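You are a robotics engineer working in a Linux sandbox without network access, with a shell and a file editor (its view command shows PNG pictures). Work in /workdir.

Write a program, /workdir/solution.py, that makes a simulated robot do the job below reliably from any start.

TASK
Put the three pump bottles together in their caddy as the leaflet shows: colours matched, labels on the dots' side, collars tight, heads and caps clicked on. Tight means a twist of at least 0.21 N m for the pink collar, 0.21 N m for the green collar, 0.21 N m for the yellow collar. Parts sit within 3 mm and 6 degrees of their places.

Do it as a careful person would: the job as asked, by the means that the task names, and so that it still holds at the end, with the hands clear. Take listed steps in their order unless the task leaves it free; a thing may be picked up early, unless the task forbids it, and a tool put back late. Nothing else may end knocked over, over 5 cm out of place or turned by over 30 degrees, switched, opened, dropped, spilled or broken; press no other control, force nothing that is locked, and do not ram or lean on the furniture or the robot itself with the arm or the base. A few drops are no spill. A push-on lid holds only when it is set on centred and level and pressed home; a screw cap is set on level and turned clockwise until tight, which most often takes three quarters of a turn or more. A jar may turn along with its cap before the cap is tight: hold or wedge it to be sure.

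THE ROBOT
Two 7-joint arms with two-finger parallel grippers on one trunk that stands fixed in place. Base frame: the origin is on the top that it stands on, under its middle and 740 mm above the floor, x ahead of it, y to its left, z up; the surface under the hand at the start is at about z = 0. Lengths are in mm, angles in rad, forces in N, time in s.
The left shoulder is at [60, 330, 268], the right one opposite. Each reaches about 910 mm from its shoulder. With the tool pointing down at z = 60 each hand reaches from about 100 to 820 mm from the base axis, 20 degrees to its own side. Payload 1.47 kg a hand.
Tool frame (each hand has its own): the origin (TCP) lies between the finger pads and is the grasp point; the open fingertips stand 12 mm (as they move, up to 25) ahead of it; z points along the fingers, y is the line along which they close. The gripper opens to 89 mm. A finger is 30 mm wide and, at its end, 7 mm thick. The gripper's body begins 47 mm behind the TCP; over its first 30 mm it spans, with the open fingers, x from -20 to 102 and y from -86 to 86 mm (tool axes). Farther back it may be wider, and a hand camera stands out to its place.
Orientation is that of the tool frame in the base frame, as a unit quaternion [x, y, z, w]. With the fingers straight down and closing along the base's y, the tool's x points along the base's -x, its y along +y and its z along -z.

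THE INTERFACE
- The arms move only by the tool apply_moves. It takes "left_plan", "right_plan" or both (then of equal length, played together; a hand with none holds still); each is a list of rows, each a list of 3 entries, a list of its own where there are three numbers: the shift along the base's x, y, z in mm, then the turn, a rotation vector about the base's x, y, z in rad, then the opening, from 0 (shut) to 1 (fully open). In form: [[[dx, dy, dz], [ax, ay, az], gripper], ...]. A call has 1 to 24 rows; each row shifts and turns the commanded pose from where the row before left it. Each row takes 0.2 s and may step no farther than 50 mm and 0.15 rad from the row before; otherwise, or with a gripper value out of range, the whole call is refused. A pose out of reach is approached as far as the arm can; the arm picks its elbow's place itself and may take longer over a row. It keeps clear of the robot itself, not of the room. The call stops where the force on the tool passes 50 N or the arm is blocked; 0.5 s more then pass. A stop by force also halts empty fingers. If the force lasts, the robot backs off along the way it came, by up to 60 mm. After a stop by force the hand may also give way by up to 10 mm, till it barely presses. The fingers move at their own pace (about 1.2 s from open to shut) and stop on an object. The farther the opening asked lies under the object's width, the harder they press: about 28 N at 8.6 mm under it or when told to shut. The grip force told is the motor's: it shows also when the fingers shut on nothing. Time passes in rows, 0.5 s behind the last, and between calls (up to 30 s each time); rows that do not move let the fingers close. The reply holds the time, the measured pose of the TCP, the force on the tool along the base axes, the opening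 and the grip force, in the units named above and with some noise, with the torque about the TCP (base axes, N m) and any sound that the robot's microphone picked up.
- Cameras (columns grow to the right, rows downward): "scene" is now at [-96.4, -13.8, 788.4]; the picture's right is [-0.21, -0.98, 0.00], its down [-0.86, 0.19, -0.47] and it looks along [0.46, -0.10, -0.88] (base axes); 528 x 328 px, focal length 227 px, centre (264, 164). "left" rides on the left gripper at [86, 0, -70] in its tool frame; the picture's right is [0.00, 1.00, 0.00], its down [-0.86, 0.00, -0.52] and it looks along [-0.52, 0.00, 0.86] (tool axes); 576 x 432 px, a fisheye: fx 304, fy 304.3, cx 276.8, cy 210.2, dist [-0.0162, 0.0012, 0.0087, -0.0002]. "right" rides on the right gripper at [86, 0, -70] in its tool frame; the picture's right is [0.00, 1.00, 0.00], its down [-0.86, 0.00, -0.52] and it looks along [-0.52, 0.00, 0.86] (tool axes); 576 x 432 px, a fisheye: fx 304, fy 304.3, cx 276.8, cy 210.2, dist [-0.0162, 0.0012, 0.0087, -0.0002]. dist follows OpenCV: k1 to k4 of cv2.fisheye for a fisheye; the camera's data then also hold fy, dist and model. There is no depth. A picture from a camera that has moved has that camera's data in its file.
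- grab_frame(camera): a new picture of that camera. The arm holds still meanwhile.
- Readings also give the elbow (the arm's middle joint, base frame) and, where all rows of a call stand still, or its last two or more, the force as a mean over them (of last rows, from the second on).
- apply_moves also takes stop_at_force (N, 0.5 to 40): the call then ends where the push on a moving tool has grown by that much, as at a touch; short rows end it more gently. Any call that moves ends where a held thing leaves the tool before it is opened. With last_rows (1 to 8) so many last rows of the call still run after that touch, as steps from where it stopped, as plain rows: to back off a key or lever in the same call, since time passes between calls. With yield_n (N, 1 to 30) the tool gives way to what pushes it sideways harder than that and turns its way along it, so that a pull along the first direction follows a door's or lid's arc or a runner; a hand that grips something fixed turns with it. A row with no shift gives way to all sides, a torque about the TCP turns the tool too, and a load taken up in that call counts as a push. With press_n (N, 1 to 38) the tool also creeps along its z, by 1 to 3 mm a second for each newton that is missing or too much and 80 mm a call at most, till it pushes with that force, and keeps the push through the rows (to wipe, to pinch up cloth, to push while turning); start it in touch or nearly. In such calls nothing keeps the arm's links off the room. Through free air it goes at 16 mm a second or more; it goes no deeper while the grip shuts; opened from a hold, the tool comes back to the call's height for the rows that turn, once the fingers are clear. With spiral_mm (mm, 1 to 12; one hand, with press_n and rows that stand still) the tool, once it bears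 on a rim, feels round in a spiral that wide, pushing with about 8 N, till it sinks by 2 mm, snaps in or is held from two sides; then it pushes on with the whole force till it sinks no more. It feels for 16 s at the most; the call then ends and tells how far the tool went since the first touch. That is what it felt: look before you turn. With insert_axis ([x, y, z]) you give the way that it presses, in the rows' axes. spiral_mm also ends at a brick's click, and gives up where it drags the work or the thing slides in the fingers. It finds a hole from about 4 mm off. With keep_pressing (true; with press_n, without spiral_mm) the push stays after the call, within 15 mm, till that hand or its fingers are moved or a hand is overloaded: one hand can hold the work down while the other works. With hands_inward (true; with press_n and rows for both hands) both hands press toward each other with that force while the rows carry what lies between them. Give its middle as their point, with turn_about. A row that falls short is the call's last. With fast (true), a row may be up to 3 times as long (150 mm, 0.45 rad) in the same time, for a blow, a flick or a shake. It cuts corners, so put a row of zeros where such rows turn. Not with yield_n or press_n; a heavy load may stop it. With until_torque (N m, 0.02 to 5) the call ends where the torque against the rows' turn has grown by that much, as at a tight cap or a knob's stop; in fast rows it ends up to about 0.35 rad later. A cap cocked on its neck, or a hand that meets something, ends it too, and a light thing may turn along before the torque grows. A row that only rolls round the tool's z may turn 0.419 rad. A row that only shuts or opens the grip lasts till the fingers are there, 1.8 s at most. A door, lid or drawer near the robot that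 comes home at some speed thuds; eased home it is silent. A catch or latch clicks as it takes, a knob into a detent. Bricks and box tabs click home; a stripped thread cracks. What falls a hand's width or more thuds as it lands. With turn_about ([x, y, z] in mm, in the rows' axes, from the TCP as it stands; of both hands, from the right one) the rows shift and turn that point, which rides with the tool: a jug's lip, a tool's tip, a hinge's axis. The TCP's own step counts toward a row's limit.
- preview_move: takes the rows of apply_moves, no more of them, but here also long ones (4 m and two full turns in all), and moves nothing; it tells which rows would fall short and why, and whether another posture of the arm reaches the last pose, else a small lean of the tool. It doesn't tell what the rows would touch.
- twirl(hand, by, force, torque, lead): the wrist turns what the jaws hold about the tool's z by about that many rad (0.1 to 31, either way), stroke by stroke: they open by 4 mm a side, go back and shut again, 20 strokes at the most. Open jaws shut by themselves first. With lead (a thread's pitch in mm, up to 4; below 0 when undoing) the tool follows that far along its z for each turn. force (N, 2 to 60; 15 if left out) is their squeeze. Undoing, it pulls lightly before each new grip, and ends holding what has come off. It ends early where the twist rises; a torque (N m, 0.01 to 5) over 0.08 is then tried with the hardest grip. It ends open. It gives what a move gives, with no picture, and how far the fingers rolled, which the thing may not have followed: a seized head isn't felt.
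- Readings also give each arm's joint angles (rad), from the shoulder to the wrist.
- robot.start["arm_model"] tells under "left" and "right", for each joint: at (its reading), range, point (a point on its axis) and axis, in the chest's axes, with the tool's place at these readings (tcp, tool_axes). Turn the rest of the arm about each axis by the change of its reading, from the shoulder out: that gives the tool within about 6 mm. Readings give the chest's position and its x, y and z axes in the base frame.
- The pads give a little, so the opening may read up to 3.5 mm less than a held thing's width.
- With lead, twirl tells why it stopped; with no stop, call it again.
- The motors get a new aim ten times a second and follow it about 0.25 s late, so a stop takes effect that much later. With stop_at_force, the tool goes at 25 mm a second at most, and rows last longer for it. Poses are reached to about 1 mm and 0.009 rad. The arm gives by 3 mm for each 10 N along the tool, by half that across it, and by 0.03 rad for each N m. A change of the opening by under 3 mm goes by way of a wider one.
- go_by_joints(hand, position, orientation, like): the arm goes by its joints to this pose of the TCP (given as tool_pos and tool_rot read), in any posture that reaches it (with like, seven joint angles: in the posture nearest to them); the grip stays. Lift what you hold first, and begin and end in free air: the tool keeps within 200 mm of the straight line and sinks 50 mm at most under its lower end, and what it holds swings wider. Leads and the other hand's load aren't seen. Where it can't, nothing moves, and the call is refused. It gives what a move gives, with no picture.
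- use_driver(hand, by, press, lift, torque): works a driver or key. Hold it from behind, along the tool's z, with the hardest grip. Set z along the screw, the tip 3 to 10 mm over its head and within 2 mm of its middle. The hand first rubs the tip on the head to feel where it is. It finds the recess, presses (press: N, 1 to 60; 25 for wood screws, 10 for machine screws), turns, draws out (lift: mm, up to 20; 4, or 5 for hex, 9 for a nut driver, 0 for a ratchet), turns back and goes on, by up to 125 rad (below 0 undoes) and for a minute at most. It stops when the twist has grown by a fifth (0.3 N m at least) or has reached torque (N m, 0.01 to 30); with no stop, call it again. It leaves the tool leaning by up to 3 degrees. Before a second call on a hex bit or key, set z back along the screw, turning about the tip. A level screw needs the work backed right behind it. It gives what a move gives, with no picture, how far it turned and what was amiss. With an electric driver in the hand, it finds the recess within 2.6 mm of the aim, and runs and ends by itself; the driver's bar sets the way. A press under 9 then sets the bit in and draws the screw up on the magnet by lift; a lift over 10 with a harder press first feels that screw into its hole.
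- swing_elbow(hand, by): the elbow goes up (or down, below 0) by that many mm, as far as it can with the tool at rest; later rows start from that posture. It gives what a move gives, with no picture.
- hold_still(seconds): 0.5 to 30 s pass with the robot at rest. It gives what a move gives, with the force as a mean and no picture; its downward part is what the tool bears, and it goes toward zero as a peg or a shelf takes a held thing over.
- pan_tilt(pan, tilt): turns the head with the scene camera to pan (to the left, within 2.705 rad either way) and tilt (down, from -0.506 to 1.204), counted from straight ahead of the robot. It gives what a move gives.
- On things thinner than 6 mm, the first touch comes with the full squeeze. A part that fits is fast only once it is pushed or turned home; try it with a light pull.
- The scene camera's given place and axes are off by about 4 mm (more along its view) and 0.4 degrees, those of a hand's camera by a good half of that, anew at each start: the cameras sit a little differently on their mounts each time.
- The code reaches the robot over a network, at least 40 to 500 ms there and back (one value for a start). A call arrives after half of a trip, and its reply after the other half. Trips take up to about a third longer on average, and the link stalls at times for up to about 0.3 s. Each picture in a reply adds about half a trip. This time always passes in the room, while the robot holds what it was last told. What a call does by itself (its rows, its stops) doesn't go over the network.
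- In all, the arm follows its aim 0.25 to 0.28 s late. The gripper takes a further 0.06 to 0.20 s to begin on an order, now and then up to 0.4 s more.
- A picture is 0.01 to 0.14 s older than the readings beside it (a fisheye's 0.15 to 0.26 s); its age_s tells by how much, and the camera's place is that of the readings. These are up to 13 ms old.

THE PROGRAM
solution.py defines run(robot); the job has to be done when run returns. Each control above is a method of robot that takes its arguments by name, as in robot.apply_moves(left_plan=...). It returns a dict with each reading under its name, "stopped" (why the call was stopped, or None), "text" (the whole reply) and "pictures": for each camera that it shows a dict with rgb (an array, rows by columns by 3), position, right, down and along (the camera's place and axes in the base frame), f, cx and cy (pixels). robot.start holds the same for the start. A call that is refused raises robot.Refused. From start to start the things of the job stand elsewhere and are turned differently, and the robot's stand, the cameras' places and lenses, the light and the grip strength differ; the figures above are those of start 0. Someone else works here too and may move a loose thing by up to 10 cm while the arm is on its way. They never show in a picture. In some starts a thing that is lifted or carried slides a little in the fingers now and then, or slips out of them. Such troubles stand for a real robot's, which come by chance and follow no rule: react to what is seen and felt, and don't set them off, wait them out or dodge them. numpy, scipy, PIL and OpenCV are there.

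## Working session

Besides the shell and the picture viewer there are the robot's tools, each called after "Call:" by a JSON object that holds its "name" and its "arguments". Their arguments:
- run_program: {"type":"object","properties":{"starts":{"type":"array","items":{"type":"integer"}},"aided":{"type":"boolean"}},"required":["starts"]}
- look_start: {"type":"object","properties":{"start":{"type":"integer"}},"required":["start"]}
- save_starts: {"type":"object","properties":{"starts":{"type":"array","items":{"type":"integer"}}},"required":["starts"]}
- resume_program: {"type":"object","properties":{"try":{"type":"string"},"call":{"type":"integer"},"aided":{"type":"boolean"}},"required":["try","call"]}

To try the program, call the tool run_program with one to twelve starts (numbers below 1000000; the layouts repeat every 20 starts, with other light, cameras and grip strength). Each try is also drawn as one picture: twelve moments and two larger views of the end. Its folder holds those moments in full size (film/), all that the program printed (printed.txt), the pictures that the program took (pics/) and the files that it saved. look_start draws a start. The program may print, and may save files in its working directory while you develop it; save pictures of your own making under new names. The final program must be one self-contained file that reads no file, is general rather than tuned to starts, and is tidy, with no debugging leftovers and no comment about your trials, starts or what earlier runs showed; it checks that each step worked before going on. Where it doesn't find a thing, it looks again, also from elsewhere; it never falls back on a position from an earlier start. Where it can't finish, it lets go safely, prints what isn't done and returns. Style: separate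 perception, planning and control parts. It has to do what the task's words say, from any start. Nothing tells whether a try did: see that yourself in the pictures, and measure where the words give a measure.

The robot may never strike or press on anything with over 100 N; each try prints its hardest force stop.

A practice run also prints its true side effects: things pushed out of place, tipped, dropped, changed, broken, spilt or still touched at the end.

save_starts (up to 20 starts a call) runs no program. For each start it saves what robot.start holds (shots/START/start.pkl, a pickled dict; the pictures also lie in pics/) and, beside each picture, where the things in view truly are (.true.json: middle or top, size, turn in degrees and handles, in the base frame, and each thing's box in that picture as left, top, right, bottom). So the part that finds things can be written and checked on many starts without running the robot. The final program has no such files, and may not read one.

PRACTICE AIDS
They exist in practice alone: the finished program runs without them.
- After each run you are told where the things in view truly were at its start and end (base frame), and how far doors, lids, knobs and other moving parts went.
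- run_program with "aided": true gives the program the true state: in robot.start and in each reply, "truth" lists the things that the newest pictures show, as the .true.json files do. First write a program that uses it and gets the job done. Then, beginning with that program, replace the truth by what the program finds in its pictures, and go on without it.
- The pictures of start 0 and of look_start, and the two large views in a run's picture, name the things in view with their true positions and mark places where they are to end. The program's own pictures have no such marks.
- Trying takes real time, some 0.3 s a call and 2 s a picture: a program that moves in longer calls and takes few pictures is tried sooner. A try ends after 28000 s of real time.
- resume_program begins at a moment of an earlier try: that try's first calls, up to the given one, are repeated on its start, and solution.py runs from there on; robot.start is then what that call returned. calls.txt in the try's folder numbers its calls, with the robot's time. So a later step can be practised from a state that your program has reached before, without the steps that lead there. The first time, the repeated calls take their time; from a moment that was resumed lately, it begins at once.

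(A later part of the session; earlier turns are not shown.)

```bash
cd /workdir; cat src/d_planning.py
```

```text
# ======================================================================================
# Planning
# ======================================================================================

HIGH = 345.0  # at this height a hand passes over everything on the table
REACH = 720.0
STRIDE, TURN_STRIDE = 36.0, 0.13
FAR = 25.0  # gaps beyond this are not told apart
TRAVEL_GAP, TIGHT_GAP = 14.0, 2.0
BOARD_ROOM = Shape([box((-121.5, 121.5), (-126.5, 126.5), (0, BOARD_HEIGHT), 10.0)], spacing=5.0)

# Where a part is held: a height on its axis, how far the fingertips reach past that point,
# the width there, and the stretch of the axis along which the pads may bear.
Grip = namedtuple("Grip", "height depth width stretch")
GRIPS = {"bottle": Grip(62, 10, 46.0, (5, 80)), "pump": Grip(10, 6, 13.0, (3, 17)),
         "collar": Grip(9, 6, 31.0, (0, 18)), "head": Grip(7.5, 4, 17.0, (0, 15)),
         "cap": Grip(46, 9, 38.7, (8, 64))}
# How far above its seat a part is carried: clear of what it goes onto, even if it slides in the fingers.
HOVER_HEIGHTS = {"bottle": 57.0, "pump": 120.0, "collar": 62.0, "head": 27.5, "cap": 82.0}
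# Leans from which a squat part, let go on its rim, settles upright.
SETTLING_LEANS = {"collar": (0.25, 0.5), "head": (0.2, 0.4)}
# Leans from which such a part, turned from upside down, tips over onto its side.
TIPPING_LEANS = {"collar": (1.84,), "head": (1.8, 2.04)}

# hold is the part's pose in the tool frame; attitude is the tool's rotation for setting the part
# down on the table, or None if it goes straight into the set.
Grasp = namedtuple("Grasp", "hold width opening attitude")
Route = namedtuple("Route", "poses joints")
Delivery = namedtuple("Delivery", "route goal")


def pointing_down(position, looking):
    """The tool's pose with the fingers down and its camera looking along that heading."""
    return make_pose(position, turn(Z * looking) @ np.diag([-1.0, 1, -1]))


def backed_off(tool, distance):
    return shifted(tool, -tool[:3, 2] * distance)


def tool_tilt(rotation):
    return math.acos(np.clip(-rotation[2, 2], -1, 1))


def standoff(part, grasp):
    """How far the open hand must be drawn back from the grasp to be clear of the part."""
    return max(40.0, 40 - to_outer(grasp.hold, part.shape.vertices)[:, 2].min())


def lift_height(part):
    hanging = part.kind == "pump" and tilt_of(part.pose) < 0.5
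    return HOVER_HEIGHTS["pump"] if hanging else 50.0 if part.middle[2] > 55 else 35.0


def clamped(hold, part):
    """The part's pose in the tool frame once the shutting pads have centred and squared it."""
    middle = to_outer(hold, Z * GRIPS[part.kind].height)
    closing = hold[1, :3]
    if abs(closing[2]) > 0.7 or part.kind == "bottle":
        square_on = np.round(closing / abs(closing).max() * 0.51)
    else:
        square_on = unit(closing * [1, 1, 0])
    return shifted(turned(hold, np.cross(hold[:3, :3] @ square_on, Y), middle), Y * -middle[1])


def stance(pose):
    """0 for a part that stands, 1 for one that lies or is about to, 2 for one that is upside down."""
    return int(np.digitize(tilt_of(pose), [0.9, 2.3]))


def end_stance(grasp):
    return 0 if grasp.attitude is None else stance(grasp.attitude @ grasp.hold[:3, :3])


def fingertips(width):
    return lattice([-15, 15], [-width / 2 - 9, width / 2 + 9], [tip_reach(width)]).reshape(-1, 3)


def fall_height(part, grasp):
    """How far over a surface the part is when the fingertips have come down to 1 mm over it."""
    up = grasp.attitude[2]
    return max((to_outer(grasp.hold, part.shape.vertices) @ up).min() - (fingertips(grasp.width) @ up).min() + 1, 0)


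def sweep(start, goal, spin=None, base=None):
    """Poses from start to goal, turning by spin about the vertical, along an arc if a base is given."""
    if spin is None:
        spin = wrap(heading(goal[:3, 1]) - heading(start[:3, 1]))
    rest = turn_vector((turn(Z * spin) @ start[:3, :3]).T @ goal[:3, :3])
    first, last = start[:3, 3], goal[:3, 3]
    count = math.ceil(max(norm(last - first) * (1 if base is None else 1.25) / STRIDE,
                          (abs(spin) + norm(rest)) / TURN_STRIDE, 1e-6))
    poses = []
    for share in np.arange(1, count + 1) / count:
        position = first + share * (last - first)
        if base is not None:
            radius = np.interp(share, [0, 1], [norm((end - base)[:2]) for end in (first, last)])
            bearing = np.interp(share, [0, 1], [heading(end - base) for end in (first, last)])
            position = base + radius * level(bearing) + position[2] * Z
        poses.append(make_pose(position, turn(Z * spin * share) @ start[:3, :3] @ turn(rest * share)))
    return poses


def best_first(candidates, surcharge):
    """Yields (cost, item) candidates by rising cost plus surcharge, which is worked out only as needed.

    The surcharge function gives an extra cost with the item to yield, or None to reject it.
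    """
    waiting = []
    for index, (cost, item) in enumerate(sorted(candidates, key=lambda candidate: candidate[0])):
        while waiting and waiting[0][0] <= cost:
            yield heapq.heappop(waiting)[2]
        verdict = surcharge(item)
        if verdict is not None:
            heapq.heappush(waiting, (cost + verdict[0], index, verdict[1]))
    while waiting:
        yield heapq.heappop(waiting)[2]


def towards(wanted, weight=2.0):
    """A cost of the headings from which a camera may look."""
    return lambda looking: weight * abs(wrap(looking - wanted))


def crowding_cost(gap):
    return 12 / gap ** 1.5 - 12 / FAR ** 1.5


class Body:
    """A hand with its opening and its load, in the tool frame."""

    def __init__(self, opening, part=None, hold=None):
        self.solid, self.probes = self.bare(round(min(opening, FULL_OPENING)))
        if part is not None:
            self.solid = Solid.union([self.solid, part.shape.solid.at(hold)])
            self.probes = np.vstack([self.probes, to_outer(hold, part.shape.vertices)])
        self.low, self.high = self.probes.min(0) - FAR, self.probes.max(0) + FAR

    @staticmethod
    @functools.lru_cache(maxsize=None)
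    def bare(opening):
        blocks = finger_blocks(opening) + HAND_BODY + HAND_CAMERA
        return Solid.of(blocks), np.vstack([block.surface(27) for block in blocks] + [block.corners for block in blocks])

    def distance(self, tool, points):
        local = to_inner(tool, points)
        return self.solid.distance(local[((local > self.low) & (local < self.high)).all(1)]).min(initial=FAR)


class Workspace:
    """What one arm has to keep clear of, and the routes that do so."""

    def __init__(self, scene, arm, other_arm, without=()):
        self.arm = arm
        self.floor = 85.0 if all(scene.parts["bottle", colour].seated for colour in COLOURS) else 125.0
        cloud = np.vstack([thing.cloud for thing in scene.things(without)])
        self.cloud = cloud[np.argsort(cloud[:, 2])]
        self.boards = Solid.union(BOARD_ROOM.solid.at(board.pose) for board in scene.boards)
        rim = BOARD_ROOM.cloud[BOARD_ROOM.solid.distance(BOARD_ROOM.cloud * [1, 1, 0] + Z * 4) > -0.5]
        self.board_rims = np.vstack([rim[:0]] + [to_outer(board.pose, rim) for board in scene.boards])
        self.robot = Solid.union([other_arm, Solid.of(arm.foot_room())])
        self.back_wall, self.side_wall = scene.walls()
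        self.tall = Solid.union([other_arm] + [thing.solid for thing in scene.things()
                                               if thing.kind in ("leaflet", "post")])

    def wall_gap(self, points):
        return min(self.back_wall - points[:, 0].max(), points[:, 1].min() - self.side_wall)

    def gap(self, tool, body):
        """The hand's distance from everything. Table and boards are known best, so they count triple."""
        probes = to_outer(tool, body.probes)
        low, high = probes.min(0) - FAR, probes.max(0) + FAR
        cloud = self.cloud[np.searchsorted(self.cloud[:, 2], low[2]):]
        cloud = cloud[(cloud[:, 0] > low[0]) & (cloud[:, 0] < high[0])
                      & (cloud[:, 1] > low[1]) & (cloud[:, 1] < high[1])]
        near = self.robot.only(norm(self.robot.frames[:, :3, 3] - (low + high) / 2)
                               < norm(self.robot.halves) + norm(high - low) / 2)
        gap = min(body.distance(tool, cloud), 3 * probes[:, 2].min(), self.wall_gap(probes),
                  near.distance(probes).min())
        if probes[:, 2].min() < BOARD_HEIGHT + FAR / 3:
            gap = min(gap, 3 * self.boards.distance(probes).min(), 3 * body.distance(tool, self.board_rims))
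        return gap

    def arm_is_clear(self, joints, tool, body):
        if joints is None or self.arm.slack(joints) < 0.06 or abs(joints[5]) < 0.12:
            return False
        if not 0.55 < joints[3] < np.interp(tool[2, 3], [20, 120], [3.07, 3.19]):
            return False
        spine = self.arm.spine(joints)
        points = np.vstack([np.linspace(start, end, 7) for start, end in zip(spine[1:], spine[2:])])
        room = self.arm.LINK_RADIUS + 8
        if min(self.tall.distance(points).min(), self.wall_gap(points)) < room or body.distance(tool, points[:7]) < 0:
            return False
        low = points[points[:, 2] < 160 + room]
        return all(point[2] > room + BOARD_HEIGHT and norm(self.cloud - point).min() > room for point in low)

    def trace(self, joints, poses, body, gap):
        """The joints after the poses, or None if the arm cannot pass them with that gap."""
        for pose in poses:
            joints = self.arm.follow(joints, pose)
            if not self.arm_is_clear(joints, pose, body) or self.gap(pose, body) < gap:
                return None
        return joints

    def route(self, joints, start, goal, body):
        """A straight move if that is clear, else the lowest clear way up, across and down.

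        The way across stays higher than any loose part, wherever that may have been put meanwhile.
        """
        spin = wrap(heading(goal[:3, 1]) - heading(start[:3, 1]))
        swing = heading(goal[:3, 3] - self.arm.base) - heading(start[:3, 3] - self.arm.base)
        spin += TAU * round((joints[6] + swing - spin) / TAU)
        end_gap = min(self.gap(start, body), self.gap(goal, body))
        if norm(goal[:3, 3] - start[:3, 3]) < 130 or start[2, 3] > goal[2, 3] + 60:
            poses = sweep(start, goal, spin)
            end = self.trace(joints, poses, body, np.clip(end_gap - 1, 0.5, TRAVEL_GAP))
            if end is not None:
                return Route(poses, end)
        safe = self.floor - min((body.probes @ end[2, :3]).min() for end in (start, goal))
        lowest = max(start[2, 3], goal[2, 3], safe)
        last_resort = max(min(start[2, 3], goal[2, 3]) + 30, safe)
        heights = np.append(np.arange(lowest, 430, 28.0), np.arange(lowest - 40, last_resort, -40.0))
        for height, base in itertools.product(heights, (None, self.arm.base)):
            over_start, over_goal = (shifted(end, Z * (height - end[2, 3])) for end in (start, goal))
            legs = [sweep(start, over_start), sweep(over_start, over_goal, spin, base), sweep(over_goal, goal)]
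            if any(self.gap(pose, body) < TRAVEL_GAP for pose in legs[1][::-3] + [over_start]):
                continue
            end = joints
            for leg, gap in zip(legs, (min(end_gap - 1, TIGHT_GAP), TRAVEL_GAP, min(end_gap - 1, 8))):
                end = end if end is None else self.trace(end, leg, body, gap)
            if end is not None:
                return Route([pose for leg in legs for pose in leg + leg[-1:]], end)
        return None

    def entry(self, goal):
        """The pose high over the table from which the hand comes down to the goal.

        Between two such poses the arm can swing by its joints without meeting anything.
        """
        base = self.arm.base
        outward, side = backed_off(goal, 120)[:3, 3] - base, math.copysign(1, base[1])
        bearing = side * np.clip(side * heading(outward), -1.15, 1.5)
        position = base + level(bearing) * np.clip(norm(outward[:2]), 230, min(540, self.back_wall - base[0] - 125))
        position[1] = max(position[1], self.side_wall + 140)
        roll = wrap(heading(goal[:3, 1]) - math.pi / 2 - heading(outward))
        return pointing_down(position + Z * HIGH, heading(position - base) + math.copysign(max(abs(roll), 0.4), roll))

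    def reaches(self, goal, body):
        """Whether the arm can take up the pose, coming from its entry."""
        if norm((goal[:3, 3] - self.arm.base)[:2]) > REACH:
            return False
        entry = self.entry(goal)
        joints = self.arm.natural(entry)
        return (joints is not None and self.arm_is_clear(self.arm.follow(joints, goal, 12), goal, body)
                and self.gap(entry, body) >= TRAVEL_GAP)

    def route_from_entry(self, goal, body):
        entry = self.entry(goal)
        return self.route(self.arm.natural(entry), entry, goal, body) if self.reaches(goal, body) else None


def grasp_frames(part):
    """Tool rotations in the part's frame that close across it or along it, with their pitch from its top."""
    rotation = part.pose[:3, :3]
    first = 0.0 if part.kind == "bottle" or tilt_of(part.pose) < 0.1 else heading(rotation[2]) + math.pi / 2
    closings = [level(first + angle) for angle in circle(4 if part.kind == "bottle" else 24)]
    for closing in closings + [Z, -Z] * (part.kind in SETTLING_LEANS):
        if abs(rotation[2] @ closing) > 0.45:
            continue
        approach = -Z if closing[2] == 0 else unit(-rotation[2] * [1, 1, 0])
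        for pitch in np.radians(np.arange(-180, 180, 7.5)):
            z_axis = turn(closing * pitch) @ approach
            frame = np.column_stack([np.cross(closing, z_axis), closing, z_axis])
            if tool_tilt(rotation @ frame) < 1.1:
                yield frame, pitch if closing[2] == 0 else None


def release_attitudes(part, frame, pitch):
    """The ways to end a grasp, as (cost, tool rotation); the rotation is None for the way into the set."""
    tilt = tilt_of(part.pose)
    ends = [(24.0, part.pose[:3, :3] @ frame)] if stance(part.pose) else []
    if pitch is None:
        return ends
    if part.kind == "pump":
        return ends + [(3 * abs(pitch), None)] * int(abs(pitch) < 1.6)
    slant = 0.55 if part.kind == "bottle" and tilt < 0.3 else 0.01
    steady = tilt < 0.04 or part.kind not in SETTLING_LEANS
    if abs(pitch) < slant and steady:
        ends.append((6 * abs(pitch), None))
    leans = [(8.0, 0.0)]
    if stance(part.pose):
        leans += [(8 + 3 * lean, lean) for lean in SETTLING_LEANS.get(part.kind, ())]
    if stance(part.pose) == 2:
        leans += [(10 + 2 * lean, lean) for lean in (math.pi / 2, *TIPPING_LEANS.get(part.kind, ()))]
    for cost, lean in leans:
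        attitude = frame @ turn(Y * -math.copysign(lean, pitch))
        if tool_tilt(attitude) < 1.1:
            ends.append((cost + 2 * tool_tilt(attitude) ** 2, attitude))
    return ends


def grasp_candidates(part):
    """All (cost, Grasp) by which the pads bear well on the part without touching what it rests on."""
    grip, shape = GRIPS[part.kind], part.shape
    floor = to_outer(part.pose, shape.vertices)[:, 2].min()
    axis = np.outer(np.arange(*grip.stretch) + 0.5, Z)
    for frame, pitch in grasp_frames(part):
        width = grip.width if pitch is not None else 2 * shape.blocks[0].half[2]
        tip = tip_reach(width)
        corners = fingertips(width)
        cost = 2 * tool_tilt(part.pose[:3, :3] @ frame) ** 2
        if part.kind in ("bottle", "head"):
            cost += (0.6 if part.kind == "bottle" else 0) * abs(frame[0, 1])
            cost += (1.0 if part.kind == "head" else 0) * frame[1, 1] ** 2
        ends = release_attitudes(part, frame, pitch)
        if part.kind == "head" and abs(frame[1, 1]) > 0.4:
            ends = [end for end in ends if end[1] is not None]
        square_on = pitch is not None and abs(pitch) < 0.01
        for end_cost, attitude in ends:
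            options = []
            for aside, less in itertools.product((0,) if square_on else (0, -8, 8), (0, 1.5, 3, 4.5, 6, 8, 11)):
                tool = make_pose(grip.height * Z - frame @ [aside, 0, tip - grip.depth + less], frame)
                hold = inverse(tool)
                on_pad = to_outer(hold, axis)
                contact = ((abs(on_pad[:, 0]) < 14) & (on_pad[:, 2] < tip) & (on_pad[:, 2] > tip - 37)).sum()
                if pitch is None:
                    contact = 2 * (grip.depth - less) + 8
                if contact < 6 or to_outer(part.pose @ tool, corners)[:, 2].min() < floor + 1:
                    continue
                grasp = Grasp(hold, width, None, attitude)
                fall = 0 if attitude is None else fall_height(part, grasp)
                if fall <= (8 if end_stance(grasp) == 1 else 0):
                    options.append((cost + end_cost + 20 / contact + 0.1 * less + 0.03 * abs(aside) + fall / 4, grasp))
            yield from sorted(options, key=lambda option: option[0])[:4]


class Planner:
    """Chooses looks, grasps and routes from what the scene believes."""

    def __init__(self, scene, arms):
        self.scene, self.arms = scene, arms
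        self.parks = {hand: pointing_down(arm.base + [240, 0.7 * arm.base[1], HIGH], math.copysign(2.4, arm.base[1]))
                      for hand, arm in arms.items()}
        self.parked = {hand: Solid.union([Solid.of(arm.room(arm.natural(self.parks[hand]))),
                                          Body(FULL_OPENING).solid.at(self.parks[hand])])
                       for hand, arm in arms.items()}
        self.columns = Solid.of([rod(arm.base, arm.base + Z * 320, arm.LINK_RADIUS) for arm in arms.values()])
        self.failures = []  # the hand and the tool's pose of each grasp that came to nothing
        self.outlooks = {}  # the next grasp from places where the part in work might be laid down

    def workspace(self, hand, without=()):
        return Workspace(self.scene, self.arms[hand], self.parked[other_hand(hand)], without)

    def hands_for(self, place):
        """The hands, the better placed one first."""
        return sorted(HANDS, key=lambda hand: norm((place - self.arms[hand].base)[:2]))

    def survey_poses(self, hand):
        """Poses from which one hand's camera sees its half of the table from all sides."""
        side = math.copysign(1, self.arms[hand].base[1])
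        stops = [(250, 120, -0.1), (430, 100, 0.1), (330, 160, 1.2), (460, 330, 2.2), (400, 490, 1.9),
                 (210, 540, 3.3), (230, 130, 3.3), (420, 330, -1.57)]
        return [pointing_down((x, side * y, HIGH), side * looking) for x, y, looking in stops]

    def looks(self, hand, place, distances, heading_cost, lowest=0.0):
        """Yields lists of poses, best first, that show the place from those horizontal distances."""
        space, body = self.workspace(hand), Body(FULL_OPENING)
        things = [thing for thing in self.scene.things() if thing.solid.distance(place[None])[0] > 12]
        blockers = Solid.union([self.columns] + [thing.solid for thing in things])
        lowest = max(lowest, place[2] + 95, 150)
        options = [(heading_cost(looking) + (height - lowest) / 70 + extra / 50, (looking, height, extra))
                   for looking in circle(16) for height in np.arange(lowest, HIGH + 1, 35) for extra in (0, 50, 100, 150)]

        def check(option):
            looking, height, extra = option
            poses = [pointing_down(place * [1, 1, 0] + (CAMERA_MOUNT[0, 3] - distance - extra) * level(looking)
                                   + Z * height, looking) for distance in distances]
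            for pose in poses:
                eye = (pose @ CAMERA_MOUNT)[:3, 3]
                if (not 180 < norm((pose[:3, 3] - space.arm.base)[:2]) < 690
                        or norm((eye - place)[:2]) > 1.2 * (eye - place)[2]
                        or blockers.first_hit(eye, place[None], 6)[0] < 0.97 or space.gap(pose, body) < 18):
                    return None
            route = space.route_from_entry(poses[0], body)
            if route and space.trace(route.joints, sweep(poses[0], poses[-1]), body, TRAVEL_GAP) is not None:
                return 0, poses
            return None

        return best_first(options, check)

    def free_spots(self, part, place, count=5):
        """Flat, open places within reach of both hands, as (cost, point on the surface)."""
        grid = self.scene.table_grid(20, 0, 110).reshape(-1, 3)
        reach = np.min([norm(grid - arm.base) for arm in self.arms.values()], 0)
        grid = grid[(reach > 250) & (reach < 520) & (grid[:, 0] > 60) & (grid[:, 0] < self.scene.walls()[0] - 150)]
        tall = Solid.union(thing.solid for thing in self.scene.things([part]))
        boards = Solid.union(board.solid for board in self.scene.boards)
        edge = Solid(boards.frames, boards.halves + Z * 200, boards.radii).distance(grid)
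        room = np.min([tall.distance(grid + Z * height) for height in (12, 60, 112)], 0)
        reach = np.max([norm(grid - arm.base) for arm in self.arms.values()], 0)
        costs = (norm((grid - place)[:, :2]) / 250 + np.maximum(110 - room, 0) / 15
                 + np.maximum(reach - 620, 0) / 60 + 2 * ((edge > 0) & (edge < 50)))
        spots = []
        for index in np.argsort(costs):
            point = grid[index] + Z * BOARD_HEIGHT * (edge[index] < 0)
            if (abs(edge[index]) > 32 and room[index] > 40 and len(spots) < count
                    and all(norm(point - other) > 70 for _, other in spots)):
                spots.append((costs[index], point))
        return spots

    def goals(self, part, grasp, spots, tool):
        """The part's possible end poses with this grasp, as (cost, pose)."""
        if grasp.attitude is None:
            seat = self.scene.seat(part)
            poses = [(0, seat @ make_pose(rotation=turn(Z * spin)))
                     for spin in circle(1 if part.kind in ("bottle", "head") else 16)]
        else:
            poses, first = [], grasp.attitude @ grasp.hold[:3, :3]
            height = fall_height(part, grasp) - (part.shape.vertices @ first[2]).min()
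            for (cost, spot), spin in itertools.product(spots, circle(12) - heading(first[:, 2])):
                rotation = turn(Z * spin) @ first
                homeward = unit(self.arms[self.hands_for(spot)[0]].base - spot)
                poses.append((cost - 1.5 * (stance(first) == 1) * rotation[:, 2] @ homeward,
                              make_pose(spot - rotation @ part.shape.middle * [1, 1, 0] + Z * height, rotation)))
        return [(cost + 0.25 * abs(wrap(heading(pose[:3, :3] @ grasp.hold[1, :3]) - heading(tool[:3, 1]))), pose)
                for cost, pose in poses]

    def delivery(self, space, joints, tool, part, grasp, spots=None):
        """The best way to carry the held part to over its seat, or to over a free spot."""
        carrying, open_hand = Body(grasp.width, part, grasp.hold), Body(grasp.width + 10)
        if spots is None and grasp.attitude is not None:
            spots = self.free_spots(part, tool[:3, 3])

        def check(goal):
            end = goal @ inverse(grasp.hold)
            gap = min(space.gap(pose, open_hand) for pose in (end, backed_off(end, 45)))
            if gap < TIGHT_GAP or not space.reaches(end, open_hand):
                return None
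            strokes = (-1.2, 1.2, 2.4) if part.kind == "collar" and grasp.attitude is None else ()
            cramped = sum(space.gap(turned(end, Z * roll, end[:3, 3]), open_hand) < TIGHT_GAP for roll in strokes)
            return crowding_cost(gap) + 2 * cramped, goal

        for goal in itertools.islice(best_first(self.goals(part, grasp, spots, tool), check), 10):
            end = goal @ inverse(grasp.hold)
            over = shifted(end, Z * (HOVER_HEIGHTS[part.kind] if grasp.attitude is None else 35))
            rest = sweep(over, end) + sweep(end, backed_off(end, standoff(part, grasp)))
            route = space.route(joints, tool, over, carrying)
            if route and space.trace(route.joints, rest, open_hand, 1) is not None and self.leads_on(part.at(goal)):
                return Delivery(route, goal)
        return None

    def leads_on(self, part):
        """Whether a part that is to be laid down like this can be turned further upright from there."""
        if not stance(part.pose) or abs(math.sin(2 * tilt_of(part.pose))) > 0.3:
            return True
        key = (part.name, *np.round(part.middle[:2] / 20), *np.round(part.pose[:3, 2] * 4))
        if key not in self.outlooks:
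            self.outlooks[key] = self.best_grasp(part, lambda grasp: end_stance(grasp) < stance(part.pose), 30)
        return self.outlooks[key] is not None

    def grasp(self, part, aside=False):
        """The best hand and grasp for the next move of the part, or for putting it aside; or None."""
        self.outlooks.clear()
        return self.best_grasp(part, lambda grasp: grasp.attitude is not None or not aside, 400)

    def gets_hemmed_in(self, part):
        """Whether the part could hardly be taken once the earlier steps are done."""
        inward = unit((self.scene.caddy.middle - part.middle) * [1, 1, 0])
        return Planner(self.scene.foresee(part), self.arms).grasp(part.at(shifted(part.pose, inward * 3))) is None

    def best_grasp(self, part, suits, limit):
        ranges = {hand: norm((part.middle - arm.base)[:2]) for hand, arm in self.arms.items()}
        spaces = {hand: self.workspace(hand, [part]) for hand in HANDS if ranges[hand] < REACH}
        spots = self.free_spots(part, part.middle)
        cloud = part.shape.cloud[::2]
        bulk = cloud[part.shape.solid.only([0]).distance(cloud) < 0.1] if part.kind == "head" else cloud

        def check(option):
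            hand, grasp = option
            space, tool = spaces[hand], part.pose @ inverse(grasp.hold)
            if Body(grasp.width).distance(inverse(grasp.hold), bulk) < -1.2:
                return None
            reach = abs(to_outer(grasp.hold, cloud)[:, 1]).max() if part.kind == "head" else grasp.width / 2
            verdicts = []
            for play in (7, 3.5):
                body = Body(2 * (reach + play))
                gap = space.gap(tool, body)
                if gap > TIGHT_GAP:
                    gap = min([gap] + [space.gap(backed_off(tool, back), body) for back in (25, 55)])
                if gap > TIGHT_GAP:
                    verdicts.append((crowding_cost(gap) + 3 / play, grasp._replace(opening=2 * (reach + play))))
                if gap > 8:
                    break
            if not verdicts or not space.reaches(tool, body):
                return None
            cost, grasp = min(verdicts, key=lambda verdict: verdict[0])
            cost += sum(4 * self.alike(tool, failed) + (norm(failed[:3, 3] - tool[:3, 3]) < 40)
                        for failed_hand, failed in self.failures if failed_hand == hand)
            return cost, (hand, grasp)

        options = [(cost + ranges[hand] / 600, (hand, grasp)) for cost, grasp in grasp_candidates(part)
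                   for hand in spaces if suits(grasp)]
        for hand, grasp in itertools.islice(best_first(options, check), limit):
            if self.can_transfer(spaces[hand], part, grasp, spots):
                return hand, grasp
        return None

    @staticmethod
    def adjusted(grasp, planned, measured, kind):
        """The grasp for a part that was measured anew, where only a turn about its own axis does not matter."""
        shift, rotation = difference(measured, planned)
        if kind != "bottle" and (kind != "head" or grasp.attitude is not None):
            spin = turn_vector(planned[:3, :3].T @ measured[:3, :3])[2]
            grasp = grasp._replace(hold=grasp.hold @ make_pose(rotation=turn(Z * spin)))
            rotation = rotation - spin * planned[:3, 2]
        if norm(shift) > 6 or norm(rotation) > 0.3:
            return None
        return grasp

    def overhead_pose(self, load, joints, over):
        """Poses that bring the camera from beside the seat to above it, or None if there is no room."""
        space, body = self.workspace(load.hand), load.body
        place = (over @ load.grasp.hold)[:3, 3]
        shift = (place - (over @ CAMERA_MOUNT)[:3, 3]) * [1, 1, 0]
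        if norm(shift) > 45:
            for rise in (0, 15, 30):
                raised = shifted(over, Z * rise)
                poses = sweep(over, raised) + sweep(raised, shifted(raised, shift - unit(shift) * 25))
                if space.trace(joints, poses, body, 9) is not None:
                    return poses
        return None

    @staticmethod
    def alike(first, second):
        shift, rotation = difference(first, second)
        return norm(shift) < 15 and norm(rotation) < 0.25

    def can_transfer(self, space, part, grasp, spots):
        tool = part.pose @ inverse(grasp.hold)
        hover, lifted = backed_off(tool, standoff(part, grasp)), shifted(tool, Z * lift_height(part))
        body = Body(grasp.opening)
        route = space.route_from_entry(hover, body)
        if route is None:
            return False
        joints = space.trace(route.joints, sweep(hover, tool) + sweep(tool, lifted), body, 1)
        return joints is not None and self.delivery(space, joints, lifted, part, grasp, spots) is not None
```

```bash
cd /workdir; cat src/f_job.py src/a_geometry.py
```

```text
# ======================================================================================
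# The job
# ======================================================================================

class Job:
    """Works through the leaflet's steps, checking each part before going on."""

    TRIES = 8
    HEIGHT_TOLERANCE, LEAN_TOLERANCE, NOZZLE_TOLERANCE = 3.5, 0.09, 0.06

    def __init__(self, robot):
        self.scene = Scene()
        self.rig = Rig(robot, self.scene)
        self.planner = Planner(self.scene, self.rig.arms)
        self.hands = Hands(self.rig, self.scene, self.planner)
        self.troubles = {}  # the last setback with each part
        self.doubts = {}  # what may be amiss with parts that are on

    # -- Finding things

    def photograph_table(self):
        for hand in HANDS:
            for pose in self.planner.survey_poses(hand):
                with contextlib.suppress(Setback):
                    self.hands.park(other_hand(hand))
                    self.hands.rise(hand)
                    if self.rig.openings[hand] < FULL_OPENING:
                        self.rig.grip(hand, FULL_OPENING)
                    self.rig.jump(hand, pose)
                    self.rig.photo(hand)

    def survey(self):
        """Finds the furniture and the parts, and learns how the cameras sit."""
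        scene = self.scene
        for _ in range(3):
            scene.views.clear()
            self.photograph_table()
            missing = scene.find_furniture()
            if not missing:
                break
        if missing not in (None, scene.leaflet):
            raise Setback(f"the {missing.name} is not to be seen")
        scene.find_parts()
        for hand in reversed(HANDS):
            for side in (-Y, Y):
                facing = towards(heading(scene.caddy.pose[:3, :3] @ side))
                self.hands.look(to_outer(scene.caddy.pose, Z * 42), (140, 20), facing, hands=[hand])
        scene.calibrate()
        if scene.orient_caddy() < 0.15:
            self.look_for_dots()

    def look_for_dots(self):
        caddy = self.scene.caddy.pose
        for side, x in itertools.product((-1, 1), POCKETS.values()):
            self.hands.look(to_outer(caddy, [x, side * 42, 20]), (120,), towards(heading(caddy[:3, 1] * -side)))
        if self.scene.orient_caddy() < 0.1:
            raise Setback("the caddy's dots are not to be seen")

    def find_caddy_again(self):
        first = self.scene.view_count
        self.photograph_table()
        self.scene.find_set(first)

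    def new_side(self, part):
        """A cost of headings that favours facing a bottle's label, or else a side not yet seen closely."""
        if part.kind == "bottle" and part.pose is not None and abs(part.pose[2, 1]) < 0.6:
            return towards(heading(part.pose[:3, 1]))
        place = part.last_place if part.pose is None else part.middle
        seen = [heading(place - view.eye) for view in self.scene.views
                if view.number >= part.since and 50 < norm((place - view.eye)[:2]) < 170 and view.project(place)[1]]
        return lambda looking: -2 * min((abs(wrap(looking - angle)) for angle in seen), default=0)

    def locate(self, part):
        """Looks at a loose part from near by till its pose is sure; searches the table if it is not there."""
        scene, searched = self.scene, False
        for attempt in range(7):
            first = scene.view_count
            if part.pose is not None:
                place = part.middle
                self.hands.look(place, (140, 60) if attempt else (105, 25), self.new_side(part) if attempt else None)
            elif part.last_place is not None and attempt < 2:
                place = part.last_place * [1, 1, 0]
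                self.hands.look(place, (170, 40), self.new_side(part), lowest=290)
            elif not searched:
                part.since, searched = first, True
                self.photograph_table()
                scene.find(part)
                continue
            else:
                break
            fit = scene.update(part, first)
            scene.update_neighbours(part, place, first)
            if part.pose is None or norm((part.middle - place)[:2]) > 25:
                continue
            sides_known = fit.lead > 0.4 or part.kind not in ("bottle", "head")
            if attempt >= 4 or sides_known and fit.quality > GOOD_FIT - 0.12 * (part.kind == "pump"):
                return
        if part.pose is None:
            raise Setback("it is not to be seen")

    # -- Checking

    def inspect(self, part, hand):
        """Looks at a part just put in place; gives the pictures and its Offset, or None if they do not show it.

        Labels are looked at from the dots' side. Nozzles show best from behind, against the table.
        """
        scene = self.scene
        seat, views, offset = scene.seat(part), [self.rig.photo(hand)], None
        looks = {"bottle": [(Y, 150)], "head": [(-Y, 85)]}.get(part.kind, [None])
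        for look in looks + [(Y, 110), (-Y, 130)]:
            if look is not None:
                facing = towards(heading(seat[:3, :3] @ look[0]))
                views = self.hands.look(part.at(seat).middle, look[1:], facing, hands=[hand, other_hand(hand)]) or views
            if scene.follow_set(views):
                scene.follow_base(part, views)
            offset = scene.seat_offset(part, views)
            if offset and abs(offset.height) < self.HEIGHT_TOLERANCE and offset.lean < self.LEAN_TOLERANCE:
                return views, offset
        return views, None

    def check(self, part, hand, grasp):
        """Takes the part as seated if it looks so, or if it has clicked or got tight there."""
        scene = self.scene
        views, offset = self.inspect(part, hand)
        seat = scene.seat(part)
        if part.kind in ("bottle", "pump") and offset is None:
            raise Setback("it does not sit in its place")
        if part.kind == "bottle" and scene.label_score(part, seat, views) < -0.3:
            raise Setback("its label faces the wrong way")
        part.seated = True
        try:
            for _ in range(2):
                if part.kind == "head" and offset and abs(offset.turn) > self.NOZZLE_TOLERANCE:
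                    part.pose = seat @ make_pose(rotation=turn(Z * offset.turn))
                    self.hands.turn_head(hand, part, grasp, -offset.turn)
                    offset = self.inspect(part, hand)[1]
        finally:
            part.pose = scene.seat(part)
        if offset is None:
            self.doubts[part] = "it is fast, but does not look right"

    # -- Assembling

    def move(self, part, plan):
        """Takes the part into its seat or onto a free spot, as planned."""
        hand, grasp = plan
        attempt = hand, part.pose @ inverse(grasp.hold)
        try:
            self.hands.pick(hand, part, grasp)
            load = self.hands.load
            if grasp.attitude is not None:
                self.hands.set_down(self.hands.deliver())
                return
            if not self.hands.fit():
                self.doubts[part] = "it sticks to its bottle, but did not click or get tight"
        except Setback:
            self.planner.failures.append(attempt)
            raise
        self.check(part, hand, load.grasp._replace(hold=load.first_hold))

    def make_room(self, part):
        """Puts aside a neighbour that keeps the fingers from the part."""
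        neighbours = [other for other in self.scene.loose_parts() if other is not part and other.kind != "pump"
                      and other.solid.distance(part.cloud).min() < 70]
        for other in sorted(neighbours, key=lambda other: other.solid.distance(part.cloud).min()):
            self.locate(other)
            plan = self.planner.grasp(other, aside=True)
            if plan is not None:
                self.move(other, plan)
                return
        raise Setback("there is no way to take it")

    @contextlib.contextmanager
    def working_on(self, part):
        """Notes a setback with the part and gets ready for the next try."""
        try:
            yield
        except (Setback, ValueError) as setback:
            self.troubles[part] = setback
            self.free_hand()
            if isinstance(setback, CaddyMoved):
                self.find_caddy_again()

    def clear_round_caddy(self):
        """Puts aside parts that the bottles would keep the fingers from."""
        for part in self.scene.loose_parts() * 2:
            if part.pose is None or part.kind not in STEPS[2:] or self.scene.caddy.solid.distance(part.cloud).min() > 90:
                continue
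            with self.working_on(part):
                if self.planner.gets_hemmed_in(part):
                    self.locate(part)
                    plan = self.planner.grasp(part, aside=True)
                    if plan is not None:
                        self.move(part, plan)

    def install(self, part):
        """Brings one part into its seat, standing it up or moving it to a better place first if need be."""
        self.troubles.setdefault(part, "it could not be brought into a pose from which it goes on")
        for _ in range(self.TRIES):
            if part.seated:
                return
            with self.working_on(part):
                self.locate(part)
                if self.scene.rests_in_seat(part):
                    part.pose, part.seated = self.scene.seat(part), True
                    return
                plan = self.planner.grasp(part)
                if plan is None:
                    self.make_room(part)
                else:
                    self.move(part, plan)

    def free_hand(self):
        """Puts down what is still held."""
        for put_down in (self.hands.put_back, self.hands.put_back, self.hands.put_down_here, self.hands.let_go):
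            if self.hands.load:
                with contextlib.suppress(Setback):
                    put_down()

    def assemble(self):
        parts = self.scene.parts
        for step, kind in enumerate(STEPS):
            for colour in COLOURS * 2:
                if step == 0 or parts[STEPS[step - 1], colour].seated:
                    self.install(parts[kind, colour])

    def finish(self):
        """Takes the hands clear and tells what is not done."""
        self.free_hand()
        for hand in HANDS:
            with contextlib.suppress(Setback):
                self.hands.rise(hand)
        missing = [part for part in self.scene.parts.values() if not part.seated]
        for part in missing:
            print(f"Not done: the {part.name}: {self.troubles.get(part, 'an earlier step is not done')}.")
        for part, doubt in self.doubts.items():
            print(f"Perhaps not done: the {part.name}: {doubt}.")
        if not missing and not self.doubts:
            print("All three bottles are put together.")


def run(robot):
    job = Job(robot)
    try:
        job.survey()
        job.clear_round_caddy()
        job.assemble()
    except (Setback, ValueError) as setback:
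        print(f"Stopped: {setback}.")
    finally:
        job.finish()
"""Puts three pump bottles together in their caddy.

The file has six parts: geometry, models, perception, planning, control and the job.
Lengths are in mm, angles in rad, forces in N. A pose is a 4 x 4 matrix in the base frame.
"""
import contextlib
import copy
import functools
import heapq
import itertools
import math
from collections import namedtuple

import cv2
import numpy as np
from scipy import ndimage
from scipy.spatial.transform import Rotation

# ======================================================================================
# Geometry
# ======================================================================================

X, Y, Z = np.eye(3)
TAU = 2 * math.pi


def turn(vector):
    """The rotation matrix of a rotation vector."""
    return cv2.Rodrigues(np.asarray(vector, float))[0]


def turn_vector(matrix):
    """The rotation vector of a rotation matrix."""
    return cv2.Rodrigues(np.ascontiguousarray(matrix))[0].ravel()


def make_pose(position=(0, 0, 0), rotation=None):
    pose = np.eye(4)
    pose[:3, 3] = position
    if rotation is not None:
        pose[:3, :3] = rotation
    return pose


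def inverse(pose):
    return make_pose(-pose[:3, 3] @ pose[:3, :3], pose[:3, :3].T)


def to_outer(pose, points):
    """Points given in the pose's own frame, in the frame that the pose is given in."""
    return np.asarray(points) @ pose[:3, :3].T + pose[:3, 3]


def to_inner(pose, points):
    return (np.asarray(points) - pose[:3, 3]) @ pose[:3, :3]


def shifted(pose, shift):
    return make_pose(pose[:3, 3] + shift, pose[:3, :3])


def turned(pose, vector, pivot):
    """The pose turned by a rotation vector about a point."""
    rotation = turn(vector)
    return make_pose(pivot + rotation @ (pose[:3, 3] - pivot), rotation @ pose[:3, :3])


def difference(goal, start):
    """The shift and the rotation vector that lead from start to goal."""
    return goal[:3, 3] - start[:3, 3], turn_vector(goal[:3, :3] @ start[:3, :3].T)


def norm(vectors):
    return np.sqrt(np.square(vectors).sum(-1))


def unit(vectors):
    return vectors / (norm(vectors)[..., None] + 1e-12)


def wrap(angle):
    return (angle + math.pi) % TAU - math.pi


def heading(vector):
    return math.atan2(vector[1], vector[0])


def level(angle):
    """The horizontal unit vector with that heading."""
    return np.array([math.cos(angle), math.sin(angle), 0.0])


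def tilt_of(pose):
    """The angle between the pose's z axis and the vertical."""
    return math.acos(np.clip(pose[2, 2], -1, 1))


def circle(count):
    return np.arange(count) * TAU / count


def ring(radius, z, count=16):
    return np.array([radius * level(angle) + z * Z for angle in circle(count)])


def lattice(xs, ys, zs):
    """All combinations of the coordinates, as an array indexed by x, y, z."""
    return np.stack(np.meshgrid(xs, ys, zs, indexing="ij"), -1).astype(float)


def axes_along(z_axis):
    """A rotation matrix whose z axis points along the vector."""
    z_axis = unit(z_axis)
    x_axis = unit(np.cross(Y if abs(z_axis[1]) < 0.9 else X, z_axis))
    return np.column_stack([x_axis, np.cross(z_axis, x_axis), z_axis])


class Block:
    """A prism with rounded upright edges: a box, a cylinder or anything between."""

    def __init__(self, frame, half, radius=0.0, white=False):
        self.frame, self.half, self.radius, self.white = frame, np.array(half, float), radius, white

    def corners(self):
        return self.vertices(4)

    def section(self, per_corner=7):
        """The corners of the cross-section, in order."""
        corners = []
        for quarter, signs in enumerate([(1, 1), (-1, 1), (-1, -1), (1, -1)]):
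            for angle in (quarter + np.linspace(0, 1, per_corner if self.radius else 1)) * TAU / 4:
                corners.append(signs * (self.half[:2] - self.radius) + self.radius * level(angle)[:2])
        return np.array(corners)

    def vertices(self, per_corner=7):
        section = self.section(per_corner)
        ends = [np.column_stack([section, np.full(len(section), z)]) for z in (-self.half[2], self.half[2])]
        return to_outer(self.frame, np.vstack(ends))

    def surface(self, spacing):
        """Points that cover the block's faces and edges."""
        steps = [np.linspace(-half, half, math.ceil(2 * half / spacing) + 1) for half in self.half]
        points = lattice(*steps).reshape(-1, 3)
        points = points[(abs(points) >= self.half - 1e-6).any(1)]
        if self.radius:
            core = np.clip(points[:, :2], self.radius - self.half[:2], self.half[:2] - self.radius)
            out = points[:, :2] - core
            points[:, :2] = core + out * np.minimum(1, self.radius / (norm(out) + 1e-9))[:, None]
        return to_outer(self.frame, points)


def box(xs, ys, zs, radius=0.0, frame=np.eye(4)):
    low, high = np.sort([xs, ys, zs], axis=1).T
    return Block(frame @ make_pose((low + high) / 2), (high - low) / 2, radius)


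def rod(start, end, radius, white=False):
    start, end = np.array(start, float), np.array(end, float)
    frame = make_pose((start + end) / 2, axes_along(end - start))
    return Block(frame, (radius, radius, norm(end - start) / 2), radius, white)


def disc(radius, bottom, top, white=False):
    return rod(bottom * Z, top * Z, radius, white)


class Solid:
    """A set of blocks, packed for distance and line-of-sight tests."""

    SLABS = np.array([level(angle) for angle in circle(12)[:6]] + [Z])

    def __init__(self, frames, halves, radii):
        self.frames, self.halves, self.radii = frames, halves, radii

    @classmethod
    def of(cls, blocks):
        return cls(np.array([block.frame for block in blocks]).reshape(-1, 4, 4),
                   np.array([block.half for block in blocks]).reshape(-1, 3),
                   np.array([block.radius for block in blocks], float))

    @classmethod
    def union(cls, solids):
        solids = [NOTHING] + list(solids)
        return cls(np.concatenate([solid.frames for solid in solids]),
                   np.concatenate([solid.halves for solid in solids]),
                   np.concatenate([solid.radii for solid in solids]))

    def at(self, pose):
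        return Solid(pose @ self.frames, self.halves, self.radii)

    def only(self, choice):
        return Solid(self.frames[choice], self.halves[choice], self.radii[choice])

    def distance(self, points):
        """The signed distance of each point from the nearest block."""
        if not len(self.radii):
            return np.full(len(points), np.inf)
        out = abs((points - self.frames[:, None, :3, 3]) @ self.frames[:, :3, :3]) - self.halves[:, None]
        radii = self.radii[:, None]
        x, y, z = out[..., 0] + radii, out[..., 1] + radii, out[..., 2]
        side = np.hypot(np.maximum(x, 0), np.maximum(y, 0)) + np.minimum(np.maximum(x, y), 0) - radii
        return (np.hypot(np.maximum(side, 0), np.maximum(z, 0)) + np.minimum(np.maximum(side, z), 0)).min(0)

    def first_hit(self, eye, points, grow=0.0):
        """Where the sight line to each point first meets a block: 0 at the eye, 1 at the point."""
        rays = points - eye
        misses = np.full(len(points), np.inf)
        if not len(points) or not len(self.radii):
            return misses
        middle = unit(rays.mean(0))
        spread = math.acos(np.clip((unit(rays) @ middle).min(), -1, 1))
        towards = self.frames[:, :3, 3] - eye
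        sizes = (norm(self.halves) + abs(grow)) / norm(towards)
        sizes = np.where(sizes < 1, np.arcsin(np.minimum(sizes, 1)), math.pi)
        near = self.only(np.arccos(np.clip(unit(towards) @ middle, -1, 1)) < spread + sizes)
        if not len(near.radii):
            return misses
        rounding = near.radii[:, None] * [1, 1, 0]
        extents = (near.halves - rounding) @ abs(self.SLABS.T) + near.radii[:, None] * (1 - self.SLABS[:, 2])
        normals = near.frames[:, :3, :3] @ self.SLABS.T
        offsets = (near.frames[:, None, :3, 3] - eye) @ normals
        rates = 1 / (rays @ normals + 1e-9)
        middles, spans = offsets * rates, (extents[:, None] + grow) * abs(rates)
        enter, leave = (middles - spans).max(2), (middles + spans).min(2)
        return np.where((enter < leave) & (leave > 0), enter, np.inf).min(0)


NOTHING = Solid.of([])
```

```bash
cd /workdir; grep -n -B3 -A1 "farther than" runs/020_start120/log.txt | cut -c1-260 | head -50; cat dev.py; cat build.sh
```

```text
162-1093s #507 update green head q0.79 lead0.67 since0 err[-0.2  0.5 -0.7] tilt 0+0 yaw+1 
163-1093s #507 grasp green head right tilt15>15 open31 
164-1109s #515 pick w16.6 err[-0.2  0.2 -0.2] tilt 0+0 yaw+0 
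165:1115s #516 SETBACK apply_moves was refused: row 1 steps farther than a row can; nothing moved
166-1126s #520 fit_hold v96 d[-0.1  0.1  0.2] [-0.  -0.1  0. ] err[-0.3  0.9  0.1] tilt 0+0 yaw+0 
--
168-1149s #537 update green head q0.85 lead0.96 since97 err[-0.5  0.4 -0.5] tilt 0+0 yaw-1 
169-1149s #537 grasp green head right tilt15>15 open32 
170-1164s #545 pick w17.0 err[-0.6 -0.4 -0.4] tilt 1-1 yaw-4 
171:1170s #546 SETBACK apply_moves was refused: row 1 steps farther than a row can; nothing moved
172-1180s #550 fit_hold v102 d[-0.5 -0.   0.4] [ 0.   0.2 -0.2] err[-0.2  0.  -0.5] tilt 1-0 yaw-4 
173-1195s #561 update green head q0.87 lead0.63 since103 err[-0.6 -0.3 -0.5] tilt 0+0 yaw-1 
174-1195s #561 grasp green head right tilt15>15 open31 
175-1220s #572 pick w17.1 err[-0.8  0.5  0.2] tilt 0+0 yaw-1 
176:1226s #573 SETBACK apply_moves was refused: row 4 steps farther than a row can; nothing moved
177-1247s #579 fit_hold v106 d[-1.9 -0.1  2.8] [-0.2  1.3  0. ] err[ 0.4 -1.  -3. ] tilt 0+2 yaw-0 
178-1278s #594 update green head q0.87 lead0.97 since107 err[ 0.2 -0.  -0.5] tilt 0+0 yaw+1 
179-1278s #594 grasp green head right tilt15>15 open31 (3s cpu)
180-1303s #605 pick w16.8 err[-0.7  0.1  0.1] tilt 0+0 yaw+1 
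181:1308s #606 SETBACK apply_moves was refused: row 4 steps farther than a row can; nothing moved
182-1317s #610 fit_hold v110 d[-4.9  0.   5.6] [-0.   1.5  0.1] err[ 0.3 -2.6 -6.6] tilt 1+1 yaw+1 


# ---- DEV HOOKS ----
import pickle, time, traceback, os, sys
np.set_printoptions(precision=1, suppress=True, linewidth=250)
cv2.setNumThreads(1)
_LOG = open('log.txt', 'w'); _CL = open('calls.log', 'w')
_TN = {'bottle': 'bottle', 'pump': 'pump', 'collar': 'collar', 'head': 'pump head', 'cap': 'travel cap'}
_S = {'t': 0, 'n': 0, 'truth': {}, 'job': None}
def log(*a): print(f"{_S['t']:.0f}s #{_S['n']}", *a, file=_LOG, flush=True)
_print = print
def print(*a, **k):
    if 'file' not in k: log('PRINT', *a)
    _print(*a, **k)
def _centre(kind, pose):
    return to_outer(pose, {'bottle': [0, 0, 53], 'pump': [0, 0, -33.5], 'collar': [0, 0, 9], 'head': [0, -3, 7.5], 'cap': [0, 0, 32], 'caddy': [0, 0, 20]}[kind])
def _truth(th): return _S['truth'].get((th.colour + ' ' + _TN[th.kind]) if th.colour else 'bottle caddy')
def _err(th, pose=None):
    pose = th.pose if pose is None else pose; t = _truth(th)
    if pose is None: return 'LOST' + (f' true {t["centre"]}' if t else '')
    if t is None: return f'{_centre(th.kind, pose)} tilt {np.degrees(tilt_of(pose)):.0f}'
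    y = f" yaw{np.degrees(wrap(heading(pose[:3, 0]) - np.radians(t['yaw']))):+.0f}" if th.kind in ('bottle', 'head', 'caddy') and t['tilt'] < 5 else ''
    return f"err{_centre(th.kind, pose) - t['centre']} tilt {t['tilt']}{np.degrees(tilt_of(pose)) - t['tilt']:+.0f}{y}"
class _Proxy:
    def __init__(s, robot):
        s.robot, s.start, s.Refused = robot, dict(robot.start), robot.Refused
        s.out = None if getattr(robot, 'replay', 0) else open('replies.pkl', 'wb'); s.note('start', {}, s.start)
    def note(s, name, kw, r):
        _S['t'] = r.get('time_s', _S['t'])
        job = _S['job']; held = job and job.hands.load and _truth(job.hands.load.part)
        for t in r.get('truth') or []:
            old = _S['truth'].get(t['name'])
            if old and 'centre' in t and old is not held and (norm(np.subtract(t['centre'], old['centre'])) > 3 or abs(t.get('tilt', 0) - old.get('tilt', 0)) > 5):
                log('TRUTH MOVE', t['name'], old['centre'], old['yaw'], old.get('tilt'), '->', t['centre'], t['yaw'], t.get('tilt'))
            _S['truth'][t['name']] = t
        h = kw.get('hand') or kw.get('camera') or ('left' if 'left_plan' in kw else 'right')
        rows = kw.get(h + '_plan'); held = job and job.hands.load and _truth(job.hands.load.part)
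        extra = {k: v for k, v in r.items() if not k.startswith(('left_', 'right_', 'chest', 'head', 'stopped in')) and v is not None and k not in ('text', 'truth', 'pictures', 'time_s', 'arm_model', 'taken') and 'joints allow' not in k}
        if extra.get('stopped'): extra['stopped'] = extra['stopped'].split('; the commanded')[0].replace('the force on the tool changed by as much as was asked', 'FORCE')
        if h + '_tool_pos' in r:
            T = make_pose(r[h + '_tool_pos'], Rotation.from_quat(r[h + '_tool_rot']).as_matrix())
            _print(_S['n'], _S['t'], name[:5], h[0], f'{len(rows)}x{np.sum([x[0] for x in rows], 0)}' if rows else '', {k: v for k, v in kw.items() if k[:4] in ('stop', 'pres', 'by', 'unti')} or '',
                   r[h + '_tool_pos'], f'y{heading(T[:3, 1]) - math.pi / 2:.2f} t{tool_tilt(T):.2f}', 'F', r[h + '_wrist_force'], 'M', r[h + '_moment'], 'w', r[h + '_grip_width'], extra or '',
                   np.round(r[h + '_joint angles'], 2).tolist() if name == 'go_by_joints' or extra.get('stopped') else '', f"held {to_inner(T, held['centre'])} {held['tilt']}" if held else '', file=_CL, flush=True)
        if extra.get('heard') not in (None, 'snap'): log('HEARD', extra['heard'])
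        if s.out:
            rec = dict(r); rec['pictures'] = {c: dict(p, rgb=None) for c, p in (r.get('pictures') or {}).items()} if name == 'grab_frame' else {}
            pickle.dump((name, kw, rec), s.out); s.out.flush()
    def __getattr__(s, name):
        def call(**kw):
            r = getattr(s.robot, name)(**kw); _S['n'] += 1; s.note(name, kw, r); return r
        return call
def _after(cls, name, text):
    f = getattr(cls, name)
    def g(self, *a, **k):
        t = time.process_time(); r = f(self, *a, **k); out = text(self, r, *a); t = time.process_time() - t
        if out: log(name, out, f'({t:.0f}s cpu)' if t > 3 else '')
        return r
    setattr(cls, name, g)
def _surveyed(job, r):
    return '\n   ' + '\n   '.join([f'caddy {_err(job.scene.caddy)} leaflet {job.scene.leaflet.pose is not None} boards {len(job.scene.boards)} rack {job.scene.rack.pose is not None}'] + [f'{p.name} LOST' for p in job.scene.parts.values() if p.pose is None])
_after(Job, 'survey', _surveyed)
_after(Scene, 'orient_caddy', lambda s, r: f'{r:.2f}')
_after(Scene, 'update', lambda s, r, p, first: f'{p.name} q{r.quality:.2f} lead{r.lead:.2f} since{p.since} {_err(p)}')
_after(Planner, 'grasp', lambda s, r, p, *a: 'NONE' if r is None else f'{p.name} {r[0]} tilt{np.degrees(tool_tilt(p.pose @ inverse(r[1].hold))):.0f}>{"seat" if r[1].attitude is None else round(np.degrees(tool_tilt(r[1].attitude)))} open{r[1].opening:.0f}')
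_after(Hands, 'pick', lambda s, r, h, p, g: f'w{s.load.grasp.width} {_err(p, s.rig.tool(h) @ s.load.grasp.hold)}')
_after(Scene, 'fit_hold', lambda s, r, p, tool, hold, view, spin: f'v{view.number} d{to_outer(r, p.shape.middle) - to_outer(hold, p.shape.middle)} {np.degrees(difference(r, hold)[1])} {_err(p, tool @ r)}')
_follow = Scene.follow
def _f(s, things, riders, views, *a, **k):
    th = things[0]; p = th.pose; r = _follow(s, things, riders, views, *a, **k)
    log('  follow', th.name, len(things), r, 'q', np.round([s.quality(t, views) for t in things], 2).tolist(), f'd{(th.pose - p)[:2, 3]} {_err(th)}'); return r
Scene.follow = _f
_after(Scene, 'is_raised', lambda s, r, b, v: f'{r} {_err(b)}')
_feel = Hands.feel
def _g(s, goal, force, stride=5.0):
    load = s.load; r = _feel(s, goal, force, stride)
    if load.grasp.attitude is None and (r or stride < 5):
        log('  feel', force, 'touch' if r else 'free', 'h%.1f' % ((s.rig.tool(load.hand) @ load.grasp.hold)[2, 3] - SEAT_HEIGHTS[load.part.kind]), 'off', (s.rig.tool(load.hand) - goal)[:2, 3], 'snap' * s.rig.snapped)
    return r
Hands.feel = _g
_after(Hands, 'screw_on', lambda s, r, t: f'{r} {_truth(s.load.part)}')
_install = Job.install
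def _in(s, p):
    if not p.seated: _install(s, p); log('install', f'{p.name} seated={p.seated} {_err(p)}\n')
Job.install = _in
_run = run
_init = Job.__init__
def _i(s, robot): _init(s, robot); _S['job'] = s
Job.__init__ = _i
def run(robot):
    try: _run(_Proxy(robot))
    except Exception:
        log(traceback.format_exc()); _print(traceback.format_exc()[-600:])
    log('END cpu %.0f' % time.process_time())
_after(Scene, 'seat_offset', lambda s, r, p, v: f'{p.name} {r and np.array([r[0], np.degrees(r[1]), np.degrees(r[2])])} {_err(p, s.seat(p))}')
_after(Scene, 'label_score', lambda s, r, *a: f'{r:.2f}')
_after(Scene, 'still_there', lambda s, r, p, first: f'{p.name} {r} {_err(p)}' if r is False else '')
_after(Scene, 'find_furniture', lambda s, r: f'{r and r.name} table {s.table.ravel()}')
_after(Scene, 'find_set', lambda s, r, f: _err(s.caddy))
_after(Hands, 'look', lambda s, r, *a: '' if r else 'NO LOOK')
_after(Hands, 'turn_head', lambda s, r, *a: 'TURNED')
def _sb(s, text): Exception.__init__(s, text); log('SETBACK', text[:170])
Setback.__init__ = _sb
_fh = Job.free_hand
def _fh2(s):
    if isinstance(sys.exc_info()[1], ValueError): log('VALUEERROR', traceback.format_exc())
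    _fh(s)
Job.free_hand = _fh2
_after(Planner, 'gets_hemmed_in', lambda s, r, p: f'{p.name} {r}')
cd /workdir; cat src/[a-f]_*.py > solution.py; [ "$1" = final ] || cat dev.py >> solution.py; python3 -m py_compile solution.py && wc -l solution.py
```

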